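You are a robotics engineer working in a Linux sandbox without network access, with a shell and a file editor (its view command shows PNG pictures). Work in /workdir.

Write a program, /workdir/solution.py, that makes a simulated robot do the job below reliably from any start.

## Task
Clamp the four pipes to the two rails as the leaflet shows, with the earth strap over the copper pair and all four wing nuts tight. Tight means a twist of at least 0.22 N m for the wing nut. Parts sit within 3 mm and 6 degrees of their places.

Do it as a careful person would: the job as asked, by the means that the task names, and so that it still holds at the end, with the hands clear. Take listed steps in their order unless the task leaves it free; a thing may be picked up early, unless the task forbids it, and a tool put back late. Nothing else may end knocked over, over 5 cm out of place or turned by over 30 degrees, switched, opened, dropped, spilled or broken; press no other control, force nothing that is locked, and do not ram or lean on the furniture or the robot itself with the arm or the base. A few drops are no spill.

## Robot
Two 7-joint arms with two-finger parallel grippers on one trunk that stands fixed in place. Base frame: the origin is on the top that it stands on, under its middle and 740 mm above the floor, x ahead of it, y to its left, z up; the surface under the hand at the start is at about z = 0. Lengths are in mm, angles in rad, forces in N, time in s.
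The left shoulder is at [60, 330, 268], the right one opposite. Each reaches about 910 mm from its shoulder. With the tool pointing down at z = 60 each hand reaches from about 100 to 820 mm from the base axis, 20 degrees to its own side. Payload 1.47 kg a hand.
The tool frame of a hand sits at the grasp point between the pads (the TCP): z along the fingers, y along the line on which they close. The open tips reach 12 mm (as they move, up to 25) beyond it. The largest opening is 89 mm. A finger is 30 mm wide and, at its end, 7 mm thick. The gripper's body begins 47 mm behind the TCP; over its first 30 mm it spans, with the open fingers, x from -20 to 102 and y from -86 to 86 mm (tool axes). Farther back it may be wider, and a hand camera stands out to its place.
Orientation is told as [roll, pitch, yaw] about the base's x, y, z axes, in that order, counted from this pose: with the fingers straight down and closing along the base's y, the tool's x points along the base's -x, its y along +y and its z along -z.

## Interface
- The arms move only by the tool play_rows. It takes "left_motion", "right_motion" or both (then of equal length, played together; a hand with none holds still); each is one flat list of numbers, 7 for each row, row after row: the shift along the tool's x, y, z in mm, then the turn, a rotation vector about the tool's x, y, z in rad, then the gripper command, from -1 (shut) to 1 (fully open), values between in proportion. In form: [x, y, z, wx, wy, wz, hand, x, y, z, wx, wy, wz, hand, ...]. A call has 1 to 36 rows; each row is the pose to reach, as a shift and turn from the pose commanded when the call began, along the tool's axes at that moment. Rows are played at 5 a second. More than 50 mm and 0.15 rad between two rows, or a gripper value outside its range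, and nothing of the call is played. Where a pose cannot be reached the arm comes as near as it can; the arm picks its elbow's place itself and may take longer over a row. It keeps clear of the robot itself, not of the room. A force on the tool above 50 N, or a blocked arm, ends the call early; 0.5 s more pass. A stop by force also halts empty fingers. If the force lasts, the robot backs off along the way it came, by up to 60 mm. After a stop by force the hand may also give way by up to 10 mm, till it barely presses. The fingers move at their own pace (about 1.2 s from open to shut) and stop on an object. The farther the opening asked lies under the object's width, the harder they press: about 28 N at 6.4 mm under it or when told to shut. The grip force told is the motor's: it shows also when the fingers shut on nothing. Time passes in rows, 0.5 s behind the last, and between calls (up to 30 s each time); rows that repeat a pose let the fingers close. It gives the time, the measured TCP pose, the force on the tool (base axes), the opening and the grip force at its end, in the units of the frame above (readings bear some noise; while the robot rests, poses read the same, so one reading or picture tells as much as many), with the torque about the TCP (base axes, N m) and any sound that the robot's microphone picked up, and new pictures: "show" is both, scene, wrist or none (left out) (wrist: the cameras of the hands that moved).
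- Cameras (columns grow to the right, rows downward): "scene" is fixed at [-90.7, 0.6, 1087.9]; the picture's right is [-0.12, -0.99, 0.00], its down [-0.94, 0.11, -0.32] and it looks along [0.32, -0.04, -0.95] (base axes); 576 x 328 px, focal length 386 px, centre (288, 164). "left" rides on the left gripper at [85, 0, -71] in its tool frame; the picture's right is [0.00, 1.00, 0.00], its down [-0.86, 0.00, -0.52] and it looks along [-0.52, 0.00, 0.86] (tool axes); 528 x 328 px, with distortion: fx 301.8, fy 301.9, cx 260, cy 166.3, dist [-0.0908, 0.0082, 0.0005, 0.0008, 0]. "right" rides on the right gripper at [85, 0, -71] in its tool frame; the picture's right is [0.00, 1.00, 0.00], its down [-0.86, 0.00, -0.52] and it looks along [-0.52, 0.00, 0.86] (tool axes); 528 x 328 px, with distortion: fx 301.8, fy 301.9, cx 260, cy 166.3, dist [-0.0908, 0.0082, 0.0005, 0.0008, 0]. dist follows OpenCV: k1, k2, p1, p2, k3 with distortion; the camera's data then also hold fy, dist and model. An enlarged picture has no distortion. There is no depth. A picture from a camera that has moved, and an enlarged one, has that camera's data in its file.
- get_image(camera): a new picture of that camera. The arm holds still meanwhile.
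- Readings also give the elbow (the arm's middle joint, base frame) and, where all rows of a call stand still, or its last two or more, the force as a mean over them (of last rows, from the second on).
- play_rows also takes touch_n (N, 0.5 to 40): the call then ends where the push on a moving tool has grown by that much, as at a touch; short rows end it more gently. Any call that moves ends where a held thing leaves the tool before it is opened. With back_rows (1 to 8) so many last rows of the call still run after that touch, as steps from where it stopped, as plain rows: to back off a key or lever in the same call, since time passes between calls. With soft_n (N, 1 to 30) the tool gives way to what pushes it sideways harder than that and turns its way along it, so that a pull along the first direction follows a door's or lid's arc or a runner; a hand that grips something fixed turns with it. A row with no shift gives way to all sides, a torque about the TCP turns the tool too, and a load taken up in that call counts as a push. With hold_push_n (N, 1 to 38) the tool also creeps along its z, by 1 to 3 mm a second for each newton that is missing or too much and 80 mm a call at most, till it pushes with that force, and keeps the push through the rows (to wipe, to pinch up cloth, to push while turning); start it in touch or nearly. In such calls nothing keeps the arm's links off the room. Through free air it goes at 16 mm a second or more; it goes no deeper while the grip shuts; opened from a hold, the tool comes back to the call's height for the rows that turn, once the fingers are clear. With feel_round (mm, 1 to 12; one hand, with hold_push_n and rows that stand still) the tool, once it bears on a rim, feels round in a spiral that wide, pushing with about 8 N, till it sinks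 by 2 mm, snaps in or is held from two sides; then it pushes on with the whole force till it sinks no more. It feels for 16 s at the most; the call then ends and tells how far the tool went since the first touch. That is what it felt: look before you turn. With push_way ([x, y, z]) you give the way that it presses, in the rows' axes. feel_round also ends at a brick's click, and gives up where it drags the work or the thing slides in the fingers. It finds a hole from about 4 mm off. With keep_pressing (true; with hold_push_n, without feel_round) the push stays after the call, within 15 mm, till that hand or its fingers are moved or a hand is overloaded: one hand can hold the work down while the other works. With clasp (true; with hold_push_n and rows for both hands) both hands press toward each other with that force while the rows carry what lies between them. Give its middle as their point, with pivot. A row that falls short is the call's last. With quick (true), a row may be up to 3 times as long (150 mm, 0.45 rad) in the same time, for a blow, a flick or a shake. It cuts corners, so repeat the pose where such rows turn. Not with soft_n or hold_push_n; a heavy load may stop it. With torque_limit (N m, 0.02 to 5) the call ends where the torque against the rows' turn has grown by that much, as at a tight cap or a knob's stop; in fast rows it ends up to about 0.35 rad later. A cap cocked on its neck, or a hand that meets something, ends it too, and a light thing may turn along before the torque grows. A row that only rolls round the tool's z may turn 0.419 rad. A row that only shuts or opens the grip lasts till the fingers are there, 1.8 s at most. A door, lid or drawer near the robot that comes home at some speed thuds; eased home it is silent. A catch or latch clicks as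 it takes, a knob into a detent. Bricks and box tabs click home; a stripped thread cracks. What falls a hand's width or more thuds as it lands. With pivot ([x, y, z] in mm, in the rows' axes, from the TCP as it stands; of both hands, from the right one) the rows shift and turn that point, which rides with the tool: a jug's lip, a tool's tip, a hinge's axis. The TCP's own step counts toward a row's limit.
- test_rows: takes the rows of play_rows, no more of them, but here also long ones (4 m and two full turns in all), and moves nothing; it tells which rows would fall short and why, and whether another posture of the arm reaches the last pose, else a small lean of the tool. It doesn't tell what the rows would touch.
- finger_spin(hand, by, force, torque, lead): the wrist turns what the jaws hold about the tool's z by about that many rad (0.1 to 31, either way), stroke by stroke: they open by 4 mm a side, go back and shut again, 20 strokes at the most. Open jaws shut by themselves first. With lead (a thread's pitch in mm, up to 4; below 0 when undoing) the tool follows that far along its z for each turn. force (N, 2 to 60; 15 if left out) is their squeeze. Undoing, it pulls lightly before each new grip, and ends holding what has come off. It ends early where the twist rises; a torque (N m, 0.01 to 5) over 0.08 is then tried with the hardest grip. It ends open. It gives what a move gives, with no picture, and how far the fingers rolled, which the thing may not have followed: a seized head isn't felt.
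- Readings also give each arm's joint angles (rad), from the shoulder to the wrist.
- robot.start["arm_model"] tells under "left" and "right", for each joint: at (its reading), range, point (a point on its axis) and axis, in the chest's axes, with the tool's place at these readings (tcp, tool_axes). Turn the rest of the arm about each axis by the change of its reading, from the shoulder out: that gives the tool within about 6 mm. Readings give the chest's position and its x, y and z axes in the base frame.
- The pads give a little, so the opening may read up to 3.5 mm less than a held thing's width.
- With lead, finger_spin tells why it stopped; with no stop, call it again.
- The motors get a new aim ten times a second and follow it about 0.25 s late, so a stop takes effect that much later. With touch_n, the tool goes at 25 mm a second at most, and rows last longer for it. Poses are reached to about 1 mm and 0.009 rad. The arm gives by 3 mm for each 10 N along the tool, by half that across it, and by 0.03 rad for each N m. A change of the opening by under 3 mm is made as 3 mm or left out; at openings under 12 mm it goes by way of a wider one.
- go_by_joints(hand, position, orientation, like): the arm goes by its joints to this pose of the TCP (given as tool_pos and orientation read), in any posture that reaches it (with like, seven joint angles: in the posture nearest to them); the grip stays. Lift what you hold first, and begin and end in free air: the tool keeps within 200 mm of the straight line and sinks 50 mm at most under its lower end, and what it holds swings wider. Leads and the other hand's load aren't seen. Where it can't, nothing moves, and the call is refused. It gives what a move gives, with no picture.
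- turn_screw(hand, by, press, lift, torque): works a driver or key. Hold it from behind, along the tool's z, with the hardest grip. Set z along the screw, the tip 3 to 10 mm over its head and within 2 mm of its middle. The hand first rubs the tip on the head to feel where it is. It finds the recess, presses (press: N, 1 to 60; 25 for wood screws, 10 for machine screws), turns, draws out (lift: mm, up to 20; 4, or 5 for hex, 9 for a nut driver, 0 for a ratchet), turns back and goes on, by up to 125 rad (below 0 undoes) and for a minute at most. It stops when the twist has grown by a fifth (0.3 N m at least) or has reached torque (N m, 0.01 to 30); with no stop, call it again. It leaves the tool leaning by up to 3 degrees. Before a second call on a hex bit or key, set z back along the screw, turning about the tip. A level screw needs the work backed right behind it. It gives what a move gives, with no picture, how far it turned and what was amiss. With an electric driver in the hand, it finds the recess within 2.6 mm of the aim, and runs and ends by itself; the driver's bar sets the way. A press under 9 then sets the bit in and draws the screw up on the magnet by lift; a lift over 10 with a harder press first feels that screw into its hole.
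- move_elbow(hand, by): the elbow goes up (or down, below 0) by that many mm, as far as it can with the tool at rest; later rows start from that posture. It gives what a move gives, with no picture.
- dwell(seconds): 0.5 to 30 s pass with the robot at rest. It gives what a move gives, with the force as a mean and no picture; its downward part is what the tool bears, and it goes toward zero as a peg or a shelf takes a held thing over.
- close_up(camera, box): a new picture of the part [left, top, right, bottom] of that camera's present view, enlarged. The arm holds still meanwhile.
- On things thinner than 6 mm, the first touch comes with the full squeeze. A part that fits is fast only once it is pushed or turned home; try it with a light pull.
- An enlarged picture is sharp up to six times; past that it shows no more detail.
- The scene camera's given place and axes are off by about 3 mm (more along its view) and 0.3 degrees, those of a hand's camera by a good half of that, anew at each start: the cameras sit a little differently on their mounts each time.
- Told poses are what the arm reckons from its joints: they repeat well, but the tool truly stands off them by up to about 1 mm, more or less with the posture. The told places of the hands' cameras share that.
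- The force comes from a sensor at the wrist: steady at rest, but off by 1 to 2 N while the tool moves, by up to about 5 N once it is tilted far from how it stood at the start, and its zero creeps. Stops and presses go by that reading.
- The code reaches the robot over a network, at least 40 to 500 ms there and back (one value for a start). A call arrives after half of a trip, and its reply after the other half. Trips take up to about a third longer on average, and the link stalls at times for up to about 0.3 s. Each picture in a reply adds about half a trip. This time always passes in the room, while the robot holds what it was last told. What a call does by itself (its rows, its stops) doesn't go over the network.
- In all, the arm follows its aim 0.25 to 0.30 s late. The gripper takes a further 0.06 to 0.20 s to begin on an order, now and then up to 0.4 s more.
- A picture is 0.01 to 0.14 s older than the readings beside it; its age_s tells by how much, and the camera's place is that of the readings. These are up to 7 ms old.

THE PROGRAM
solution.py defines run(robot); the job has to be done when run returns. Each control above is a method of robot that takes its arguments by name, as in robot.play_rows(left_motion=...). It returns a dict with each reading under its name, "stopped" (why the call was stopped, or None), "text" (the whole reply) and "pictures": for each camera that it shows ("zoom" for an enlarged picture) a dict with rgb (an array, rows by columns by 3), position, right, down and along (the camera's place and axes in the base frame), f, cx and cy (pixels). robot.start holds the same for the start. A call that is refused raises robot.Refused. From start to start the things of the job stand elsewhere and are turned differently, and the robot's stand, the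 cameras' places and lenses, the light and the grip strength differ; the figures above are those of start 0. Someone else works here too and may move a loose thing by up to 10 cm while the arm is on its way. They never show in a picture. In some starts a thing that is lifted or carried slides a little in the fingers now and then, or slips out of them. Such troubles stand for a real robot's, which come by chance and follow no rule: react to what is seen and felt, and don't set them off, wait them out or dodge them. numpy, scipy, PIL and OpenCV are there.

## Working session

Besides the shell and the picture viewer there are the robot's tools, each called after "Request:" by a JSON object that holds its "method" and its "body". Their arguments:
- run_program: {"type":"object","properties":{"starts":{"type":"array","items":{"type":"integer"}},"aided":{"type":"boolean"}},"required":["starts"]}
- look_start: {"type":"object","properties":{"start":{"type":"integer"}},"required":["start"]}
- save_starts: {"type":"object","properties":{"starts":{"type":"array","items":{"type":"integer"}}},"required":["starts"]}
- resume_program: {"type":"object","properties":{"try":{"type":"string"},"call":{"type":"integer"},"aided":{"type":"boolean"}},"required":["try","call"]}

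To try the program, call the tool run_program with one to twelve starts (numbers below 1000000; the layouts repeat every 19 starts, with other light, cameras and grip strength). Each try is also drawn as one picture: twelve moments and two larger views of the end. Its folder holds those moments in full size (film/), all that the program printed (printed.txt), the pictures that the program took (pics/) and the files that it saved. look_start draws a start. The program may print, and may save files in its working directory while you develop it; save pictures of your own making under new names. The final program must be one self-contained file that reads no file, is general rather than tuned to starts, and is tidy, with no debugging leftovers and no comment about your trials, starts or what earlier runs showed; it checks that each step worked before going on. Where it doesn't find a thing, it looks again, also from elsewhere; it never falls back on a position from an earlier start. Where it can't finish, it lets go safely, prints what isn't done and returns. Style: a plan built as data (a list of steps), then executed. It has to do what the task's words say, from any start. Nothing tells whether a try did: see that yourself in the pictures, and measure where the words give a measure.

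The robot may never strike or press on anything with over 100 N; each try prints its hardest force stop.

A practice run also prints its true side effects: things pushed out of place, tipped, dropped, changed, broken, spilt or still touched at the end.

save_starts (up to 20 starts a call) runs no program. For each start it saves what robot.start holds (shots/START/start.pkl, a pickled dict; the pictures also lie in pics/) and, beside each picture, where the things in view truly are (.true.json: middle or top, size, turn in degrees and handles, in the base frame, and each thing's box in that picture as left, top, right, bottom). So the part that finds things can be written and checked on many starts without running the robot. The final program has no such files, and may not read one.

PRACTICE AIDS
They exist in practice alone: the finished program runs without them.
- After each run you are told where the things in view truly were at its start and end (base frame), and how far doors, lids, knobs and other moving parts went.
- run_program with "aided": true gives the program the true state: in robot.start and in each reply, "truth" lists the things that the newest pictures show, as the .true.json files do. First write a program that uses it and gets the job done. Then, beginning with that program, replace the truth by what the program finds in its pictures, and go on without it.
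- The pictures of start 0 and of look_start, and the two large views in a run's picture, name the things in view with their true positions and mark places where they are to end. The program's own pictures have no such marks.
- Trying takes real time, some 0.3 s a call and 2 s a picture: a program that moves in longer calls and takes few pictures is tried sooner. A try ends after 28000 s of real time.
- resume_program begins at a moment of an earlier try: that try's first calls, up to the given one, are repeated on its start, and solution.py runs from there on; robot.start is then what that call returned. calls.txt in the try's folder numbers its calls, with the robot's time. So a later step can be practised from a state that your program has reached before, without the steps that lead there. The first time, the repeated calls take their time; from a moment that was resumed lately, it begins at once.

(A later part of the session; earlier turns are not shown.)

```bash
cd /workdir; cat src/i_job.py
```

```text
# ---------------------------------------------------------------------------------------------
# Looking, fetching and putting down
# ---------------------------------------------------------------------------------------------

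RELAY_COST, RELEASE, SECTORS, SPIN_OPENING = 4, 7, (210, 180, 150), 50
SLIDES = [*product((-4, 0, 4), (0, 4, 8), (-16, -8, 0, 8, 16)), *product(range(-24, 25, 4), (0,), (0,))]


class Workplace:
    """Both arms and what they know of the room."""

    def __init__(self, robot, kinds):
        self.arms = [Arm(robot, side) for side in ('left', 'right')]
        self.arms[1].other, self.arms[0].other = self.arms
        self.room = Room([arm.chain.shoulder for arm in self.arms])
        self.kinds, self.plates, self.mishaps, self.losses, self.phantoms = kinds, {}, [], [], []
        self.refused, self.detours = [], Counter()

    def wanted(self, kind):
        return self.kinds.count(kind) - sum(part.kind is kind for part in self.room.mounted)

    def user_of(self, step):
        """The arm that is best placed for the step's seat."""
        def drawbacks(arm):
            unable = step.kind is not None and not self.seat_poses(arm, step, plain_hold(step.kind))
            return unable, abs(arm.radius(moved(self.plates[arm], step.seat[:3, 3])) - 450)
        return min(self.plates, key=drawbacks)

    def send(self, arm, goal, final=None):
        (posture,), (able,) = arm.chain.postures(goal, None if final is None else arm.chain.postures(final)[0])
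        return able and travel(arm, self.room.space(), goal, posture)

    def park(self, arm):
        if distance(arm.aim, arm.parking) > 20:
            self.send(arm, arm.parking)

    def move(self, arm, goal, final=None):
        """Take an arm through free air to a pose from which it can go on to the final one; tells whether it did."""
        self.park(arm.other)
        return self.send(arm, goal, final)

    def view(self, arm, target, reach, bearing=None, pitch=25):
        """Bring the camera to where it sees the target, as near to that bearing and pitch as it can get."""
        space, choices = self.room.space(), np.array(list(product(range(0, 360, 20), (30, 15, 0, -15))))
        tools = np.array([viewpoint(target, turned, reach, tipped, above=8) for turned, tipped in choices])
        joints, able = space.reach(arm, tools, round(arm.opening), 16, 30)
        able &= space.in_sight((tools @ CAMERA)[:, :3, 3], target)
        costs = np.abs(choices[:, 1] - pitch) / 15 + strain(arm, joints, arm.opening) + (
            0.5 * np.abs(joints - arm.joints).sum(1) if bearing is None
            else np.abs((choices[:, 0] - bearing + 180) % 360 - 180) / 15)
        return any(self.move(arm, tools[i]) for i in [i for i in np.argsort(costs) if able[i]][:6])

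    def sweep(self, depth):
        """Pictures of the whole table, taken along a line at this depth."""
        pictures = []
        for arm in self.arms[::-1]:
            shoulder = arm.chain.shoulder[1]
            for y in shoulder + np.sign(shoulder) * np.arange(-230, 571, 200):
                outward = 90 * np.sign(y - shoulder)
                if any(self.move(arm, viewpoint((depth, y, 0), b, 450, 21, 10)) for b in (outward, -outward)):
                    pictures += [arm.photo(box) for box in ((0, 0, 330, 215), (198, 0, 528, 215))]
        return pictures

    def survey(self):
        """Find the plate, the rack, the leaflet and the loose parts."""
        for arm in self.arms:
            if arm.aim[2, 3] < 350:
                arm.go(raised(arm.aim, 350 - arm.aim[2, 3]))
        pictures = []
        for depth in (320, 400, 260):
            pictures += self.sweep(depth)
            table = TopView(pictures)
            (plate, _), (rack, _), (leaflet, _) = found = [
                find_fixture(pictures, shape, table.match(pattern, yaws)) for shape, pattern, yaws in (
                    (PLATE, PLATE_PATTERN, range(-90, 90, 5)), (RACK, RACK_PATTERN, range(-90, 90, 5)),
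                    (LEAFLET_FRONT, LEAFLET_PATTERN, range(-45, 45, 3)))]
            if all(borne > least for (_, borne), least in zip(found, (0.55, 0.25, 0.35))):
                break
        else:
            raise Trouble("the plate, the rack and the leaflet didn't all show")
        self.room.fixtures += [(RACK, rack), (LEAFLET, leaflet), (PLATE, plate)]
        for picture in pictures:
            self.take_in(picture, set(self.kinds), DOUBTFUL)
        self.room.clutter = TopView(pictures, self.room.things()).clutter(TALLEST)
        for arm in self.arms[::-1]:
            self.calibrate(arm)

    def calibrate(self, arm):
        """Measure the plate, and how the arm's camera sits, from four sides."""
        plate, pictures = self.room.plate, []
        middle = moved(plate, (0, 0, 30))
        if arm.radius(middle) > 760:
            return
        outward = np.degrees(np.arctan2(*(middle - arm.chain.shoulder)[1::-1]))
        for bearing, pitch, reach in ((-120, 10, 330), (-40, 25, 300), (40, 0, 330), (130, 15, 300)):
            if self.view(arm, middle, reach, outward + bearing, pitch):
                pictures.append(arm.photo((40, 0, 488, 278)))
        if len(pictures) < 3:
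            return
        mount, plate, borne = calibrate(pictures, PLATE, plate)
        if borne > 0.6:
            plate = max((plate, plate @ turn('z', 180)),
                        key=lambda place: support([match_edges(picture, STUDS, place, 1) for picture in pictures]))
            arm.mount, self.plates[arm], self.room.fixtures[-1] = mount, plate, (PLATE, plate)

    def take_in(self, picture, kinds, least, every_rest=False):
        """Bring the list of loose parts up to date with what a picture shows with at least this quality."""
        room = self.room
        settled = picture.shown(room.fixtures + [(part.kind.shape, part.place) for part in room.mounted])
        for seen in sorted(spot_parts(picture, kinds, settled, every_rest), key=lambda part: -part.quality):
            rivals = [part for part in room.loose if part.clashes(seen)]
            if self.is_likely(seen) and seen.quality > max([least] + [part.quality for part in rivals]):
                room.loose = [part for part in room.loose if part not in rivals] + [seen]

    def known(self, kind):
        return [part for part in self.room.loose if part.kind is kind and part.quality > SURE]

    def is_likely(self, seen):
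        """Whether a sighting is within reach, and neither of the robot, nor of the leaflet, nor of a mistaken thing."""
        if min(arm.radius(seen.middle) for arm in self.arms) > 850:
            return False
        on_robot = any(np.linalg.norm((seen.middle - moved(foot, (-back, 0, 0)))[:2]) < 62
                       for shape, foot in self.room.fixtures[:3] for back in (0, 70 * (shape is COLUMN)))
        x, y, _ = moved(inverse(self.room.fixtures[-2][1]), seen.middle)
        mistaken = seen.quality < 0.85 and any(
            part.kind is seen.kind and np.linalg.norm(part.middle - seen.middle) < 12 for part in self.phantoms)
        return not (on_robot or mistaken or (x > 0 and abs(y) < 215))

    def scan(self, kind, spot, bearing):
        """Look at a spot of the table; tells whether a part of this kind has turned up there."""
        room = self.room
        spot = np.array([*spot[:2], min(40, room.space().ground(spot))])
        arms = sorted(self.arms, key=lambda arm: abs(arm.radius(spot) - 350))
        arm = next((arm for arm in arms if self.view(arm, spot, 330, bearing)), None)
        if arm is None:
            return False
        picture = arm.photo((40, 0, 488, 278))
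        room.loose = [part for part in room.loose if not vanished(picture, part)]
        earlier = self.known(kind)
        self.take_in(picture, {other for other in self.kinds if self.wanted(other)}, SURE)
        if len(self.known(kind)) <= len(earlier):
            self.take_in(picture, {kind}, DOUBTFUL, every_rest=True)
        for part in self.known(kind):
            if part not in earlier and room.space(without=part).sunk(kind.shape, part.place) > 0.05:
                room.loose.remove(part)
                if not self.rummage(kind, part.middle):
                    room.loose.append(replace(part, quality=SURE))
        return len(self.known(kind)) > len(earlier)

    def rummage(self, kind, spot):
        """Look at a spot from four sides; tells whether a part of this kind has turned up on or between other things."""
        room, spot, pictures = self.room, np.array([*spot[:2], 40]), []
        room.loose = [part for part in room.loose if part.quality > SURE or np.linalg.norm(part.middle - spot) > 100]
        for arm in sorted(self.arms, key=lambda arm: abs(arm.radius(spot) - 400)):
            if len(pictures) < 3 and not arm.load:
                arm.set_grip(FULL_OPENING)
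                pictures += [arm.photo_of(spot[None], HEAP_REACH + kind.shape.radius)
                             for bearing, pitch in ((0, 0), (90, 15), (180, 0), (270, 15))
                             if self.view(arm, spot, 300, heading(room.plate) + bearing, pitch)]
        seen = sight_perched(pictures, kind, spot, room) if len(pictures) > 1 else None
        if seen is None or seen.quality <= SURE:
            return False
        room.loose.append(seen)
        return True

    def looks(self, kind, near):
        """Where to look for a part: around where it may be, where one was lost before, and all over the table."""
        yield from product([self.scan], [near], (None, 0, 120, 240))
        if len(self.known(kind)) < self.wanted(kind):
            lost_at = [spot for other, spot in self.losses[::-1] if other is kind and spot is not near][:2]
            yield from product([self.scan], lost_at, (60, 180, 300))
            heaps = list(moved(self.room.plate, lattice(span(55), span(115), (0, 0), 115)))
            heaps += [near] * int(min(np.linalg.norm((spot - near)[:2]) for spot in heaps) > 80)
            spots = lattice((90, 550), span(600, self.room.plate[1, 3]), (0, 0), 240)
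            yield from sorted([*product([self.rummage], heaps), *product([self.scan], spots, [None])],
                              key=lambda look: min(np.linalg.norm((look[1] - spot)[:2]) for spot in (near, *lost_at)))

    def search(self, kind, near):
        """Look until a part of this kind turns up; if none does, the doubtful sightings are kept for a closer look."""
        earlier = list(self.room.loose)
        if any(look(kind, *where) for look, *where in self.looks(kind, near)):
            self.room.loose = [part for part in self.room.loose if part.quality > SURE or part in earlier]
        else:
            self.phantoms.clear()

    def inspect(self, arm, part):
        """Measure a loose part from close by."""
        kind, shape = part.kind, part.kind.shape
        picture = arm.photo_of(moved(part.place, shape.corners), 18)
        others = picture.shown(self.room.things(without=part))

        def refit(place, slack):
            place, borne = fit([picture], shape, place, slack, 4, others=others)
            return Sighting(kind, place, borne * min(1, likeness(picture, shape, place, others) * (1 + part.perched)))
        seen = refit(part.place, (4, 4, 0.3, 0.5, 0.5, 4))
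        if not part.perched and (seen.quality < 0.8 or kind is NUT):
            spot = moved(part.place, shape.middle if kind.anchor is None else kind.anchor)
            floor = max(0, moved(part.place, shape.corners)[:, 2].min())
            rival = sight(picture, kind, (*spot[:2], floor * (floor > 2)), 14, range(len(kind.rests)), others)
            seen = max(seen, refit(rival.place, (2, 2, 0.5, 3, 3, 2)), key=lambda option: option.quality)
        if seen.quality < SURE - 0.1 * (part.quality > SURE):
            self.room.loose.remove(part)
            self.phantoms.append(part)
            raise Missing(f"the {kind.name} isn't where it was seen", kind, part.middle)
        part.place, part.quality = seen.place, max(seen.quality, SURE + 0.01)

    def is_refused(self, arm, tool):
        return any(by is arm and distance(tool, other) < 12 and angle_between(tool, other) < 7
                   for by, other in self.refused)

    def seat_poses(self, arm, step, load, headroom=0.5):
        """Tool poses at which the arm can mount what it holds, with their costs, the best first."""
        if arm not in self.plates:
            return []
        space, seat, grip = self.room.space(), self.plates[arm] @ step.seat, load.grip
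        tools = np.array([seat @ turn('z', yaw) @ inverse(load.place) for yaw in step.yaws])
        joints, able = space.reach(arm, tools, grip.width + RELEASE, 0, headroom)
        able &= (lean(tools) < step.lean) & space.reach(arm, raised(tools, 75), grip.width, 6, 3, joints)[1]
        costs = strain(arm, joints, grip.opening) + lean(tools) / 15
        if step.kind is NUT:
            for angle in range(30, step.sweep + 1, 30):
                turned = joints + np.eye(7)[6] * arm.chain.clockwise * np.radians(angle)
                able &= np.abs(turned[:, 6]) < arm.chain.limits[6, 1] - 0.05
                able &= space.fits_hand(tools @ turn('z', angle), SPIN_OPENING, 2, 0.5)
                costs = np.maximum(costs, strain(arm, turned, SPIN_OPENING))
            outward = self.plates[arm][:3, 0] * np.sign(step.seat[0, 3])
            costs += 2 * step.fetch * (1 + tools[:, :3, 0] @ outward)
        return sorted(((costs[i], tools[i]) for i in np.flatnonzero(able) if not self.is_refused(arm, tools[i])),
                      key=lambda option: option[0])

    def best_grasp(self, step, part):
        """The cheapest way on with this part: straight to the step's seat, by way of a free spot, or a push."""
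        space = self.room.space(without=part)
        setback = 4 * sum(np.linalg.norm(spot - part.middle) < 25 for spot in self.mishaps)
        best = None
        for option in self.ranked(space, part, grasps(space, part)):
            if best and option.cost + setback >= best.cost:
                break
            load = Load(part.kind, option.held, option.grip)
            ways = [(RELAY_COST + cost + self.detours['relay'] * (2 + cost / 4), False)
                    for cost, _ in ways_down(load, option.tool @ option.held)[:1]]
            if step.accepts(load):
                ways += [(cost / 2, True) for cost, _ in self.seat_poses(option.arm, step, load)[:1]]
            for cost, direct in ways:
                if not best or option.cost + setback + cost < best.cost:
                    best = replace(option, cost=option.cost + setback + cost, direct=direct)
        limit = best.cost - 2 * self.detours['push'] if best else np.inf
        strokes = pushes(space, self.arms, part) if push_cost(part) < limit else []
        strokes = sorted((stroke for stroke in strokes if stroke.cost < limit), key=lambda stroke: stroke.cost)
        for first in range(0, len(strokes), 600):
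            options = self.ranked(space, part, strokes[first:first + 600])
< truncated lines 252-375 >
...the fingers, in which it may have slid or turned."""
        load, shape = arm.load, arm.load.kind.shape
        if load.kind in PIPES or not load.known:
            return 1
        picture = arm.photo_of(moved(arm.tool @ load.place, shape.corners), 8)

        def refit(slide):
            place, borne = fit([picture], shape, picture.tool @ slide @ load.place, (2, 0.3, 1, 0.3, 2, 0.3), 2.5,
                               picture.tool[:3, :3])
            return inverse(picture.tool) @ place, borne
        held, borne = refit(np.eye(4))
        if borne < 0.75:
            pads = shift(z=tip_length(load.grip.width) - 5)
            rival, better = max((refit(shift(x, 0, z) @ pads @ turn('y', tilt) @ inverse(pads))
                                 for x, z, tilt in SLIDES), key=lambda result: result[1])
            if better > borne + 0.1:
                held, borne = rival, better
        if borne > 0.45:
            load.place = held
        return borne

    @staticmethod
    def let_go(arm, spare):
        """Open the fingers and draw the hand off; gives the part as it was left."""
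        load, arm.load = arm.load, None
        part = Sighting(load.kind, arm.tool @ load.place, 0.9)
        arm.set_grip(min(FULL_OPENING, arm.opening + spare))
        if abs(arm.aim[2, 1]) > 0.4:
            arm.go(arm.aim @ shift(z=-30), 10)
        arm.go(raised(arm.aim, 50), 25)
        return part

    def set_down(self, arm, user):
        """Put the load on a free spot of the table, for the user arm to take it from there."""
        load = arm.load
        ways = [tool for _, tool in ways_down(load, arm.aim @ load.place) if load.known]
        ways.append(set_down_pose(load, downward((0, 0, 0), 0) @ pose(axes=load.place[:3, :3]))[0])
        for tool in (tool for way in ways for tool in set_down_poses(arm, self.room.space(), way, user)[:4]):
            if not (self.move(arm, raised(tool, 45), tool) and arm.can(arm.line(tool))):
                continue
            arm.go(raised(tool, 35))
            arm.go(raised(tool, -8), 3, touch_n=3)
            if arm.tool[2, 3] < tool[2, 3] - 2.5:
                arm.go(raised(tool, -1))
            if arm.tool[2, 3] < tool[2, 3] + 8:
                part = self.let_go(arm, 16)
                part.place = settled(part.kind, part.place)
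                self.room.loose.append(part)
                return
            arm.go(raised(tool, 60))
        raise Trouble(f'there is no room to put the {arm.load.kind.name} down')

    def withdraw(self, arm):
        """Put down what the hand still holds, and take it clear of the work."""
        with suppress(Trouble):
            if arm.load:
                self.lift_clear(arm)
                self.set_down(arm, arm)
        with suppress(Trouble):
            if arm.load:
                arm.go(raised(arm.aim, -arm.aim[2, 3]), 5, touch_n=3)
                self.let_go(arm, 16)
            self.park(arm)


# ---------------------------------------------------------------------------------------------
# Mounting
# ---------------------------------------------------------------------------------------------

THREAD_PITCH, THREAD_START, TIGHT = 1.25, 5, 0.36


def rolled(tool, angle, step, sinking=0.0):
    """Poses that turn the tool clockwise in steps of so many degrees, and go down by so much for each turn."""
    angles = np.linspace(0, angle, int(np.ceil(abs(angle) / step)) + 1)[1:]
    return [tool @ shift(z=sinking * a / 360) @ turn('z', a) for a in angles]


def hemmed_in(place, part):
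    """Whether a loose part lies so near the plate that the pipes, once they are on, leave no room for the fingers."""
    corners = moved(inverse(place.room.plate) @ part.place, part.kind.shape.corners)
    gap = np.linalg.norm(np.maximum(0, np.abs(corners[:, :2]) - 100), axis=1).min()
    by_column = min(arm.radius(part.middle) for arm in place.arms) < 150
    needed = 25 if part.kind is not NUT or part.place[2, 2] > 0.5 else 130 if by_column else 55
    return part.kind not in PIPES and part.quality > SURE and gap < needed


def make_room(place, step):
    """Move the parts that the pipes would hem in to free spots."""
    for _ in range(12):
        options = [(place.best_grasp(step, part), part) for part in place.room.loose if hemmed_in(place, part)]
        options = [(grasp.cost, part) for grasp, part in options if grasp]
        if not options:
            return
        arm = place.take(step, min(options, key=lambda option: option[0])[1]).arm
        if arm.load:
            place.set_down(arm, place.user_of(step))


def come_over(place, arm, step, tool, height, back=0):
    """Bring the hand over and behind a pose from which it can do the step; tells whether it got there."""
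    over = raised(tool, height)
    joints, able = place.room.space().reach(arm, over @ shift(-back), round(arm.opening), 0, 0)
    if able[0] and self_gaps(arm.chain, joints, arm.opening)[0] > 20:
        over = over @ shift(-back)
    if arm.could(tool) and place.move(arm, over, tool):
        if arm.can(arm.line(tool) + rolled(tool, step.sweep, 20)):
            return True
    place.refused.append((arm, tool))
    return False


def hover(place, arm, step, height, back=0):
    """Bring the load over and behind its seat; gives the seat, turned as the load is."""
    for _, tool in place.seat_poses(arm, step, arm.load, headroom=-2.5)[:8]:
        if come_over(place, arm, step, tool, height, back):
            return tool @ arm.load.place
    place.refused += [(arm, place.plates[arm] @ step.seat @ turn('z', yaw) @ inverse(arm.load.place)) for yaw in step.yaws]
    raise Trouble(f"the {arm.side} hand doesn't get to the seat")


def sight_studs(place, arm, step, seat):
    """The seat, moved to where the camera sees the studs from both sides of the load."""
    tips, tool = moved(place.plates[arm], step.studs), seat @ inverse(arm.load.place)
    above = raised(tool, step.entry + 25)
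    shifts = []
    for tip, side in zip(tips[[0, -1]], (1, -1)):
        eye = (above @ CAMERA)[:3, 3]
        ray = tool[:3, :3] @ (-0.17, 0.22 * side, 1)
        view = shift(*(tip - ray * (tip[2] - eye[2]) / ray[2] - eye)) @ above
        if place.room.space().fits_hand(view, arm.load.grip.width, 6, 6, arm.load) and arm.can(arm.line(view)):
            arm.go(view)
            found, shown = find_stud_end(arm.photo_of(tip[None], 12), tip)
            if shown > 0.45:
                shifts.append(found - tip)
    return shift(*np.mean(shifts, 0)) @ seat if shifts else seat


def over_seat(arm, seat):
    return arm.carried[2, 3] - seat[2, 3]


def lower(arm, seat, height, to=-3, step=4):
    """Come over the seat at this height, and go on down until the load touches something."""
    tool = seat @ inverse(arm.load.place)
    arm.play(arm.line(raised(tool, height + 14)) + [raised(tool, height + h) for h in (7, 2, 0, 0)])
    arm.go(raised(tool, to), step, touch_n=4)


def check_hold(place, arm, seat):
    """Make sure that the load still lies in the fingers as it did."""
    place.measure_load(arm)
    error = between(seat, arm.carried)
    if np.linalg.norm(error[:2]) > 2.5 or np.degrees(np.linalg.norm(error[3:])) > 3:
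        raise Trouble(f'the {arm.load.kind.name} has shifted in the fingers')


def slip_on(place, arm, step):
    """Slip a saddle, a top or the strap over its studs."""
    seat = sight_studs(place, arm, step, hover(place, arm, step, step.entry + 40))
    place.measure_load(arm)
    lower(arm, seat, step.entry + 4)
    if over_seat(arm, seat) > 1.5:
        arm.go(raised(arm.aim, -over_seat(arm, seat) - 3), 3, touch_n=6)
    for push in (6, 12):
        if over_seat(arm, seat) > 1.5:
            check_hold(place, arm, seat)
        if over_seat(arm, seat) > 1.5:
            arm.press([arm.aim] * 3, push, feel_round=4)
    if over_seat(arm, seat) > 2.5:
        raise Trouble(f'the {step.kind.name} stays {over_seat(arm, seat):.0f} mm over its seat')
    confirm(place, arm, step, seat)


def lay_in(place, arm, step):
    """Lay a pipe in the grooves of its saddles."""
    seat = hover(place, arm, step, 75)
    lower(arm, seat, 38, to=-4)
    for push in (6, 9):
        if over_seat(arm, seat) > 1.5:
            arm.go(raised(arm.aim, -over_seat(arm, seat) - 3), 4, touch_n=push)
    if over_seat(arm, seat) > 15:
        raise Trouble(f'the {step.kind.name} stays {over_seat(arm, seat):.0f} mm over its seat')
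    confirm(place, arm, step, seat)


def confirm(place, arm, step, seat):
    """Let go, and see whether the part sits."""
    shape, part = step.kind.shape, place.let_go(arm, RELEASE)
    place.room.loose.append(part)
    look = look_pose(arm.aim, shape, seat)
    if arm.can(arm.line(look)):
        arm.go(look)
    picture = arm.photo_of(moved(seat, shape.corners), 8)
    others = picture.shown(place.room.things(without=part))
    starts, slack = [seat, part.place], (2, 2, 1, 0.5, 0.5, 2)
    if step.kind in PIPES:
        starts, slack = [seat @ shift(x) for x in (0, -5, 5, -10, 10)], (3, 0.3, 0.05, 0.01, 0.01, 0.3)
    part.place, borne = max((fit([picture], shape, start, slack, 3, seat[:3, :3], others) for start in starts),
                            key=lambda result: result[1])
    error = between(seat, part.place)
    if borne < 0.45 or np.linalg.norm(error[:3]) > 2.7 or np.degrees(np.linalg.norm(error[4:])) > 4.5:
        raise Trouble(f"the {step.kind.name} doesn't sit right")
    place.room.loose.remove(part)
    place.room.mounted.append(part)


def start_nut(place, arm, step):
    """Set a wing nut on its stud, and turn it until the thread holds it against a pull."""
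    seat = sight_studs(place, arm, step, hover(place, arm, step, step.entry + 30, back=60))
    place.measure_load(arm)
    lower(arm, seat, step.entry + 4, to=step.entry - THREAD_START - 3, step=1.5)
    if over_seat(arm, seat) > step.entry - THREAD_START + 1.5:
        check_hold(place, arm, seat)
        arm.press([arm.aim] * 3, 5, feel_round=3)
    axis = shift(*arm.carried[:2, 3])
    arm.press([axis @ turn('z', -angle) @ inverse(axis) @ arm.aim for angle in range(8, step.sweep + 1, 8)], 4)
    height = over_seat(arm, seat)
    if height > step.entry - 2 or not (arm.go(raised(arm.aim, 6), 0.7, touch_n=6) or over_seat(arm, seat) < height + 3):
        raise Trouble("the wing nut doesn't catch the thread")
    place.room.mounted.append(place.let_go(arm, 20))


def find_nut(place, arm, nut, seat):
    """Measure how far a nut on its stud is turned and how high it stands."""
    picture = arm.photo_of(moved(seat, NUT.shape.corners), 14)
    others = picture.shown(place.room.things(without=nut))
    starts = search(picture, NUT.shape, [raised(seat @ turn('z', yaw), height) for yaw in range(0, 180, 6)
                                         for height in np.arange(0, 9.1, 1.5)], 0, 3)
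    found, borne = max((fit([picture], NUT.shape, start, (0.05, 1, 2, 0.1, 0.1, 5), 2.5, seat[:3, :3], others)
                        for start in starts), key=lambda result: result[1])
    if borne < 0.55:
        raise Trouble("the wing nut doesn't show on its stud")
    nut.place = found


def grip_wings(arm, path, widest=6.5):
    """Follow the path with open fingers, and shut them on the wings."""
    if arm.play(path + path[-1:] * 2, [SPIN_OPENING] * (len(path) + 1) + [0]) or not 2 < arm.opening < widest:
        raise Trouble("the fingers don't get hold of the wings")


def turn_down(arm, first, sector, height, idle):
    """Turn a nut that stands so far over its seat until it is tight, by strokes within a sector from the pose first.

    Where that is less than half a turn, the fingers turn the wings the rest of the way as they shut.
    """
    def room():
        return sector + 20 - (heading(first) - heading(arm.aim) + 20) % 360

    for _ in range(24):
        angle = max(1, room())
        path = rolled(arm.aim, angle, 20 if height > 2.5 else 8, THREAD_PITCH * (arm.aim[2, 3] > first[2, 3] + 0.6))
        if arm.play(path + path[-1:] * 2, torque_limit=0.15):
            for _ in range(int(room() / 2.5) + 1):
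                arm.play(rolled(arm.aim, 2.5, 2.5) * 2)
                if arm.torque[2] - idle > TIGHT:
                    return
        height -= THREAD_PITCH * (angle + max(0, 180 - sector)) / 360
        centred = shift(*np.clip(arm.force[:2] / 13, -1, 1)) @ arm.aim
        grip_wings(arm, [centred, *rolled(centred, -min(180, sector), 23)], 6.5 + max(0, 180 - sector) / 2)
    raise Trouble("the wing nut doesn't get tight")


def tighten(place, step):
    """Turn a wing nut down its stud until it is tight."""
    seat = place.room.plate @ step.seat
    nut = min((part for part in place.room.mounted if part.kind is NUT), key=lambda part: distance(part.place, seat))
    grasp = Load(NUT, inverse(downward((0, 0, step.entry + 2.5 + tip_length(4)), 0)), WING_FLATS)
    place.room.mounted.remove(nut)
    options = [(cost + 2 * (distance(arm.aim, tool) > 150) + (step.sweep - sector) / 5, arm, tool, sector)
               for arm, sector in product(place.arms, SECTORS)
               for cost, tool in place.seat_poses(arm, replace(step, sweep=sector), grasp)]
    place.room.mounted.append(nut)
    for _, arm, first, sector in sorted(options, key=lambda option: option[0]):
        if come_over(place, arm, replace(step, sweep=sector), first, 35):
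            break
    else:
        raise Trouble('no hand gets at the wing nut')
    place.refused.append((arm, first))
    seat = first @ grasp.place
    arm.set_grip(SPIN_OPENING + 10)
    find_nut(place, arm, nut, seat)
    height, idle = nut.place[2, 3] - seat[2, 3], arm.torque[2]
    tool = shift(*(nut.place - seat)[:2, 3], max(0, height - 2)) @ first
    try:
        if arm.go(tool, 5, touch_n=4):
            raise Trouble('the fingers met something on the way to the wings')
        grip_wings(arm, [tool, *rolled(tool, min(sector, (heading(seat) - heading(nut.place) + 10) % 180 - 10), 23)])
        turn_down(arm, first, sector, height, idle)
    finally:
        arm.set_grip(SPIN_OPENING + 10)
        arm.go(raised(arm.aim, 35), 25)
    find_nut(place, arm, nut, pose(seat[:3, 3], arm.aim[:3, :3]) @ LEVEL)
    if nut.place[2, 3] > seat[2, 3] + 3:
        raise Trouble('the wing nut binds before it is down')


def look_over(place, step):
    """See from two sides that every part still sits where it was mounted."""
    arm, room = place.user_of(step), place.room
    middle = moved(room.plate, (0, 0, 45))
    arm.set_grip(FULL_OPENING)
    pictures = [arm.photo_of(middle[None], 125) for bearing in (45, 225)
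                if place.view(arm, middle, 320, heading(room.plate) + bearing, 10)]
    if not pictures:
        raise Trouble('no camera gets a view of the work')
    for part in room.mounted:
        found, borne = fit(pictures, part.kind.shape, part.place, (1, 1, 1, 0.5, 0.5, 1), 3, others=room.things(without=part))
        if borne < 0.3 or distance(found, part.place) > 3:
            raise Trouble(f"a {part.kind.name} doesn't show in its place")
```

```bash
cd /workdir; cat src/a_core.py src/j_plan.py src/c_arm.py
```

```text
"""Clamp four pipes to two rails: saddles, pipes, tops, earth strap, wing nuts.

Lengths are in mm and angles in degrees unless a name says otherwise. A pose is a 4 x 4 matrix.
"""
from collections import Counter
from contextlib import suppress
from dataclasses import dataclass, replace
from functools import lru_cache
from itertools import product

import cv2
import numpy as np
from scipy.optimize import least_squares
from scipy.spatial.transform import Rotation

# ---------------------------------------------------------------------------------------------
# Poses
# ---------------------------------------------------------------------------------------------


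def pose(position=(0, 0, 0), axes=np.eye(3)):
    matrix = np.eye(4)
    matrix[:3, :3], matrix[:3, 3] = axes, position
    return matrix


def shift(x=0.0, y=0.0, z=0.0):
    return pose((x, y, z))


@lru_cache(2048)
def turn(axis, angle):
    return pose(axes=Rotation.from_euler(axis, angle, degrees=True).as_matrix())


def nudge(six):
    """The pose of a shift and a rotation vector (rad)."""
    return pose(six[:3], Rotation.from_rotvec(six[3:]).as_matrix())


def inverse(matrix):
    return pose(-matrix[:3, :3].T @ matrix[:3, 3], matrix[:3, :3].T)


def moved(matrix, points):
    return np.asarray(points) @ np.swapaxes(matrix[..., :3, :3], -1, -2) + (
        matrix[:3, 3] if matrix.ndim == 2 else matrix[..., None, :3, 3])


def between(a, b):
    """Shift and rotation vector (rad) that lead from pose a to pose b, in a's axes."""
    step = inverse(a) @ b
    return np.r_[step[:3, 3], Rotation.from_matrix(step[:3, :3]).as_rotvec()]


def distance(a, b):
    return float(np.linalg.norm(a[:3, 3] - b[:3, 3]))


def angle_between(a, b):
    return float(np.degrees(np.linalg.norm(between(a, b)[3:])))


def heading(matrix):
    return float(np.degrees(np.arctan2(matrix[1, 0], matrix[0, 0])))


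def unit(vectors):
    return vectors / (np.linalg.norm(vectors, axis=-1, keepdims=True) + 1e-12)


def downward(position, bearing, pitch=0.0):
    """Tool pose with the fingers down, the camera toward bearing and the camera tipped up by pitch."""
    return shift(*position) @ turn('z', bearing) @ turn('y', -pitch) @ turn('x', 180)


def raised(matrix, height):
    return shift(z=height) @ matrix


def lean(tools):
    """How far the fingers point away from straight down."""
    return np.degrees(np.arccos(np.clip(-np.asarray(tools)[..., 2, 2], -1, 1)))


class Trouble(Exception):
    """A step didn't work."""


class Missing(Trouble):
    """A part isn't where it should be."""

    def __init__(self, message, kind, near):
        super().__init__(message)
        self.kind, self.near = kind, near


# ---------------------------------------------------------------------------------------------
# The plan
# ---------------------------------------------------------------------------------------------


@dataclass
class Step:
    """A part to mount, with its seat and the tips of its studs in the plate's axes."""
    name: str
    kind: Kind
    work: callable
    seat: np.ndarray
    studs: tuple = ()
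    yaws: tuple = (0, 180)
    lean: float = 22
    sweep: int = 0
    fetch: bool = True
    attempts: int = 20
    needed: bool = True

    @property
    def entry(self):
        """How far over its seat the part meets the studs."""
        return self.studs[0][2] - self.seat[2, 3]

    def accepts(self, load):
        """Whether a part that is held this way can be mounted."""
        upright = lean(self.seat @ inverse(load.place)) < self.lean
        return load.kind is self.kind and upright and (load.kind is not NUT or load.grip is WING_FLATS)


def make_plan():
    """The steps in the leaflet's order."""
    saddles, pipes, tops, straps, nuts = [], [], [], [], []
    for saddle, top, (y, tip), offset, pair in ((SMALL_SADDLE, SMALL_TOP, SMALL_STUD, 21, (HOT_PIPE, COLD_PIPE)),
                                                (LARGE_SADDLE, LARGE_TOP, LARGE_STUD, 26, (WASTE_PIPE, WASTE_PIPE))):
        axis = RAIL_TOP - KEY_DEPTH + saddle.shape.high[2] + 1.5
        face = axis + 0.7 + top.shape.high[2]
        studs = [(x, y, tip) for x in RAILS]
        for pipe, side, where in zip(pair, (1, -1), ('left', 'right')):
            pipes.append(Step(f'{pipe.name} in the {where} grooves', pipe, lay_in, shift(0, y + side * offset, axis)))
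        if saddle is SMALL_SADDLE:
            straps.append(Step('earth strap over the copper pair', STRAP, slip_on, shift(0, y, face), studs))
            face += STRAP_THICKNESS
        for x, stud, rail in zip(RAILS, studs, ('near', 'far')):
            across = shift(x, y) @ turn('z', 90)
            saddles.append(Step(f'{saddle.name} on the {rail} rail', saddle, slip_on,
                                raised(across, RAIL_TOP - KEY_DEPTH), [stud]))
            tops.append(Step(f'{top.name} on the {rail} rail', top, slip_on, raised(across, axis + 0.7), [stud]))
            nuts.append(Step(f'wing nut on the {rail} {top.name}', NUT, start_nut, shift(x, y, face), [stud],
                             yaws=range(0, 360, 15), lean=4, sweep=120))
            nuts.append(replace(nuts[-1], name=f'{nuts[-1].name} tight', work=tighten, sweep=SECTORS[0], fetch=False))
    room = Step('room beside the plate', None, make_room, shift(), fetch=False, needed=False)
    check = Step('a last look at the work', None, look_over, shift(), fetch=False, attempts=2)
    return [*saddles, room, *pipes, *tops, *straps, *nuts, check]


def carry_out(place, step):
    """Do one step; after trouble look again and try anew."""
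    place.refused, place.detours, missing, mountings = [], Counter(), None, 0
    for _ in range(step.attempts):
        try:
            if missing:
                lost, missing = missing, None
                place.losses.append((lost.kind, lost.near))
                place.search(lost.kind, lost.near)
            arm = next((arm for arm in place.arms if arm.load), None)
            if arm:
                place.lift_clear(arm)
            elif not step.fetch:
                return step.work(place, step)
            else:
                grasp = place.take(step, place.choose(step))
                arm, mountings = grasp.arm, 3 * grasp.direct
            if mountings:
                mountings -= 1
                return step.work(place, arm, step)
            if arm.load:
                if step.kind and not any(place.seat_poses(user, step, plain_hold(step.kind)) for user in place.arms):
                    place.refused.clear()
                place.set_down(arm, place.user_of(step))
                place.detours['relay'] += 1
        except Trouble as trouble:
            print(f'{step.name}: {trouble}')
            missing = trouble if isinstance(trouble, Missing) else None
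    if step.needed:
        raise Trouble(f'gave up after {step.attempts} attempts')


def run(robot):
    plan = make_plan()
    place = Workplace(robot, [step.kind for step in plan if step.fetch])
    try:
        place.survey()
        while plan:
            carry_out(place, plan[0])
            print('done:', plan.pop(0).name)
    except Exception as trouble:
        print(f'stopped: {trouble}')
        print('not done:', '; '.join(step.name for step in plan))
    for arm in place.arms:
        place.withdraw(arm)
# ---------------------------------------------------------------------------------------------
# One arm with its gripper and camera
# ---------------------------------------------------------------------------------------------

FULL_OPENING = 88.8
LEVEL = turn('y', 180)
CAMERA = pose((85, 0, -71), np.array([[0, 1, 0], [-0.856, 0, -0.517], [-0.517, 0, 0.856]]).T)
CAMERA[:3, :3] = Rotation.from_matrix(CAMERA[:3, :3]).as_matrix()
CAMERA_PITCH, CAMERA_FOCAL, CAMERA_SIZE = 31.1, 301.8, np.array([528, 328])
CAMERA_CENTRE = np.array([260, 166.3])


def tip_length(opening):
    """How far the finger tips reach beyond the TCP."""
    return np.sqrt(55 ** 2 - (opening / 2 - 8.93) ** 2) - 30.04


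class Picture:
    """A picture without distortion, with the pose of its camera and of the tool that carries it."""

    def __init__(self, data, opening, mount=np.eye(4)):
        axes = Rotation.from_matrix(np.array([data['right'], data['down'], data['along']]).T).as_matrix()
        self.rgb = np.ascontiguousarray(data['rgb'][..., :3])
        self.told, self.opening, self.covers = pose(data['position'], axes), opening, {}
        self.camera, self.tool = self.told @ mount, self.told @ inverse(CAMERA)
        self.focal, self.centre = data['f'], np.array([data['cx'], data['cy']]) - 0.5
        self.size = np.array(self.rgb.shape[1::-1])

    @property
    def eye(self):
        return self.camera[:3, 3]

    def local(self, points):
        return (points - self.eye) @ self.camera[:3, :3]

    def pixels(self, points):
        local = self.local(points)
        return self.focal * local[..., :2] / np.maximum(local[..., 2:], 1) + self.centre

    def rays(self, pixels):
        flat = (np.asarray(pixels, float) - self.centre) / self.focal
        return np.concatenate([flat, np.ones_like(flat[..., :1])], -1) @ self.camera[:3, :3].T

    def at_height(self, pixels, height):
        rays = self.rays(pixels)
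        return self.eye + rays * (height - self.eye[2]) / rays[..., 2:]

    def contains(self, pixels, margin=0):
        return np.all((pixels >= margin) & (pixels <= self.size - 1 - margin), -1)

    def cover(self, shape, place):
        """The drawing of a thing that stays where it is."""
        key = shape, place.tobytes(), self.camera.tobytes()
        if key not in self.covers:
            self.covers[key] = shape.draw(self, place).astype(np.int16)
        return self.covers[key]

    def shown(self, things):
        """Those of the things that may come into the picture."""
        def inside(shape, place):
            local = self.local(moved(place, shape.middle))
            return np.all(np.abs(self.focal * local[:2] + (self.centre - self.size / 2) * local[2])
                          < self.size / 2 * local[2] + 1.5 * shape.radius * self.focal)
        return [thing for thing in things if inside(*thing)]


class Arm:
    def __init__(self, robot, side):
        self.robot, self.side, self.chain = robot, side, Chain(robot.start, side)
        self.mount, self.load, self.other = np.eye(4), None, None
        x, y, _ = self.chain.shoulder
        self.parking = downward((x + 90, y + np.sign(y) * 560, 370), np.sign(y) * 81)
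        self.read(robot.start)
        self.aim, self.grip = self.tool, FULL_OPENING

    def read(self, reply):
        def own(name):
            return reply[f'{self.side}_{name}']
        self.tool = pose(own('tool_pos'), Rotation.from_euler('xyz', own('orientation')).as_matrix()) @ LEVEL
        self.joints, self.opening = np.array(own('joint angles')), own('opening')
        self.force, self.torque = np.array(own('ft_force')), np.array(own('torque'))
        return reply

    def radius(self, point):
        return float(np.linalg.norm(point[:2] - self.chain.shoulder[:2]))

    def rows(self, path, grips):
        rows = np.c_[[between(self.aim, goal) for goal in path], np.clip(2 * np.array(grips) / FULL_OPENING - 1, -1, 1)]
        for last, row in zip(rows, rows[1:]):
            if last[3:6] @ row[3:6] < -4:
                row[3:6] -= 2 * np.pi * unit(row[3:6])
        return {f'{self.side}_motion': rows.ravel().tolist()}

    def verdict(self, path):
        try:
            return self.robot.test_rows(**self.rows(path, [self.grip] * len(path)))['text']
        except self.robot.Refused:
            return ''

    def can(self, path):
        """Whether the arm can follow the poses without meeting its limits or the robot itself."""
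        return 'every row is in reach' in self.verdict(path)

    def could(self, goal):
        """Whether any posture of the arm reaches the pose."""
        text = self.verdict([goal])
        return 'every row is in reach' in text or 'another posture' in text

    def check_load(self, stop):
        if self.load and (self.opening < 2 or 'left the tool' in (stop or '')):
            kind, self.load = self.load.kind, None
            raise Missing(f'the {kind.name} slipped out of the fingers', kind, self.tool[:3, 3])

    def jump(self, goal, like):
        """Go by the joints; tells whether the robot found a way."""
        angles = Rotation.from_matrix((goal @ LEVEL)[:3, :3]).as_euler('xyz')
        try:
            reply = self.read(self.robot.go_by_joints(
                hand=self.side, position=goal[:3, 3].tolist(), orientation=angles.tolist(), like=list(map(float, like))))
        except self.robot.Refused:
            return False
        arrived = not reply['stopped'] and distance(self.tool, goal) < 4
        self.aim = goal if arrived else self.tool
        self.check_load(reply['stopped'])
        return arrived

    def play(self, path, grips=None, **options):
        """Play poses as rows; tells why the robot stopped, or None."""
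        grips = grips or [self.grip] * len(path)
        self.grip = grips[-1]
        for first in range(0, len(path), 36):
            part = slice(first, first + 36)
            try:
                reply = self.read(self.robot.play_rows(**self.rows(path[part], grips[part]), **options))
            except self.robot.Refused as refusal:
                raise Trouble(f'the robot refused a move: {refusal}') from refusal
            stop = reply['stopped'] or ('out of reach' if 'out of reach' in reply['text'] else None)
            self.aim = self.tool if stop or 'hold_push_n' in options else path[part][-1]
            self.check_load(stop)
            if stop:
                return stop
        return None

    def line(self, goal, step=45.0, start=None):
        """Poses along the straight way to the goal."""
        start = self.aim if start is None else start
        way = between(start, goal)
        count = int(max(1, np.ceil(np.linalg.norm(way[:3]) / step), np.ceil(np.linalg.norm(way[3:]) / 0.14)))
        return [start @ nudge(way * (i + 1) / count) for i in range(count)]

    def go(self, goal, step=45.0, **options):
        return self.play(self.line(goal, step), **options)

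    def press(self, path, force, **options):
        """Play poses while pushing straight down."""
        return self.play(path, hold_push_n=force, push_way=(-self.aim[2, :3]).tolist(), **options)

    @property
    def carried(self):
        return self.tool @ self.load.place

    def set_grip(self, opening):
        return self.play([self.aim], [opening])

    def photo(self, box=(0, 0, *CAMERA_SIZE)):
        reply = self.robot.close_up(camera=self.side, box=[int(v) for v in box])
        picture = Picture(reply['pictures']['zoom'], self.opening, self.mount)
        self.tool = picture.tool
        return picture

    def photo_of(self, points, margin):
        """An enlarged picture that holds the points, with a margin in mm."""
        local = moved(inverse(self.tool @ CAMERA), points)
        flat = local[:, :2] / local[:, 2:]
        flat = flat * (1 - 0.085 * np.minimum(1.2, (flat ** 2).sum(1, keepdims=True)))
        low, high = CAMERA_FOCAL * flat.min(0) + CAMERA_CENTRE, CAMERA_FOCAL * flat.max(0) + CAMERA_CENTRE
        size = high - low + 2 * margin * CAMERA_FOCAL / local[:, 2].mean()
        size = CAMERA_SIZE * np.clip((size / CAMERA_SIZE).max(), 1 / 6, 1)
        corner = np.clip((low + high - size) / 2, 0, CAMERA_SIZE - size)
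        return self.photo(np.round([*corner, *(corner + size)]))


def viewpoint(target, bearing, reach, pitch=CAMERA_PITCH, above=0.0):
    """Tool pose from which the camera sees the target at that distance, so many degrees above the picture's middle."""
    tool = downward((0, 0, 0), bearing, pitch)
    seen = moved(tool @ CAMERA @ turn('x', above), [0, 0, reach])
    return shift(*(np.asarray(target) - seen)) @ tool
```

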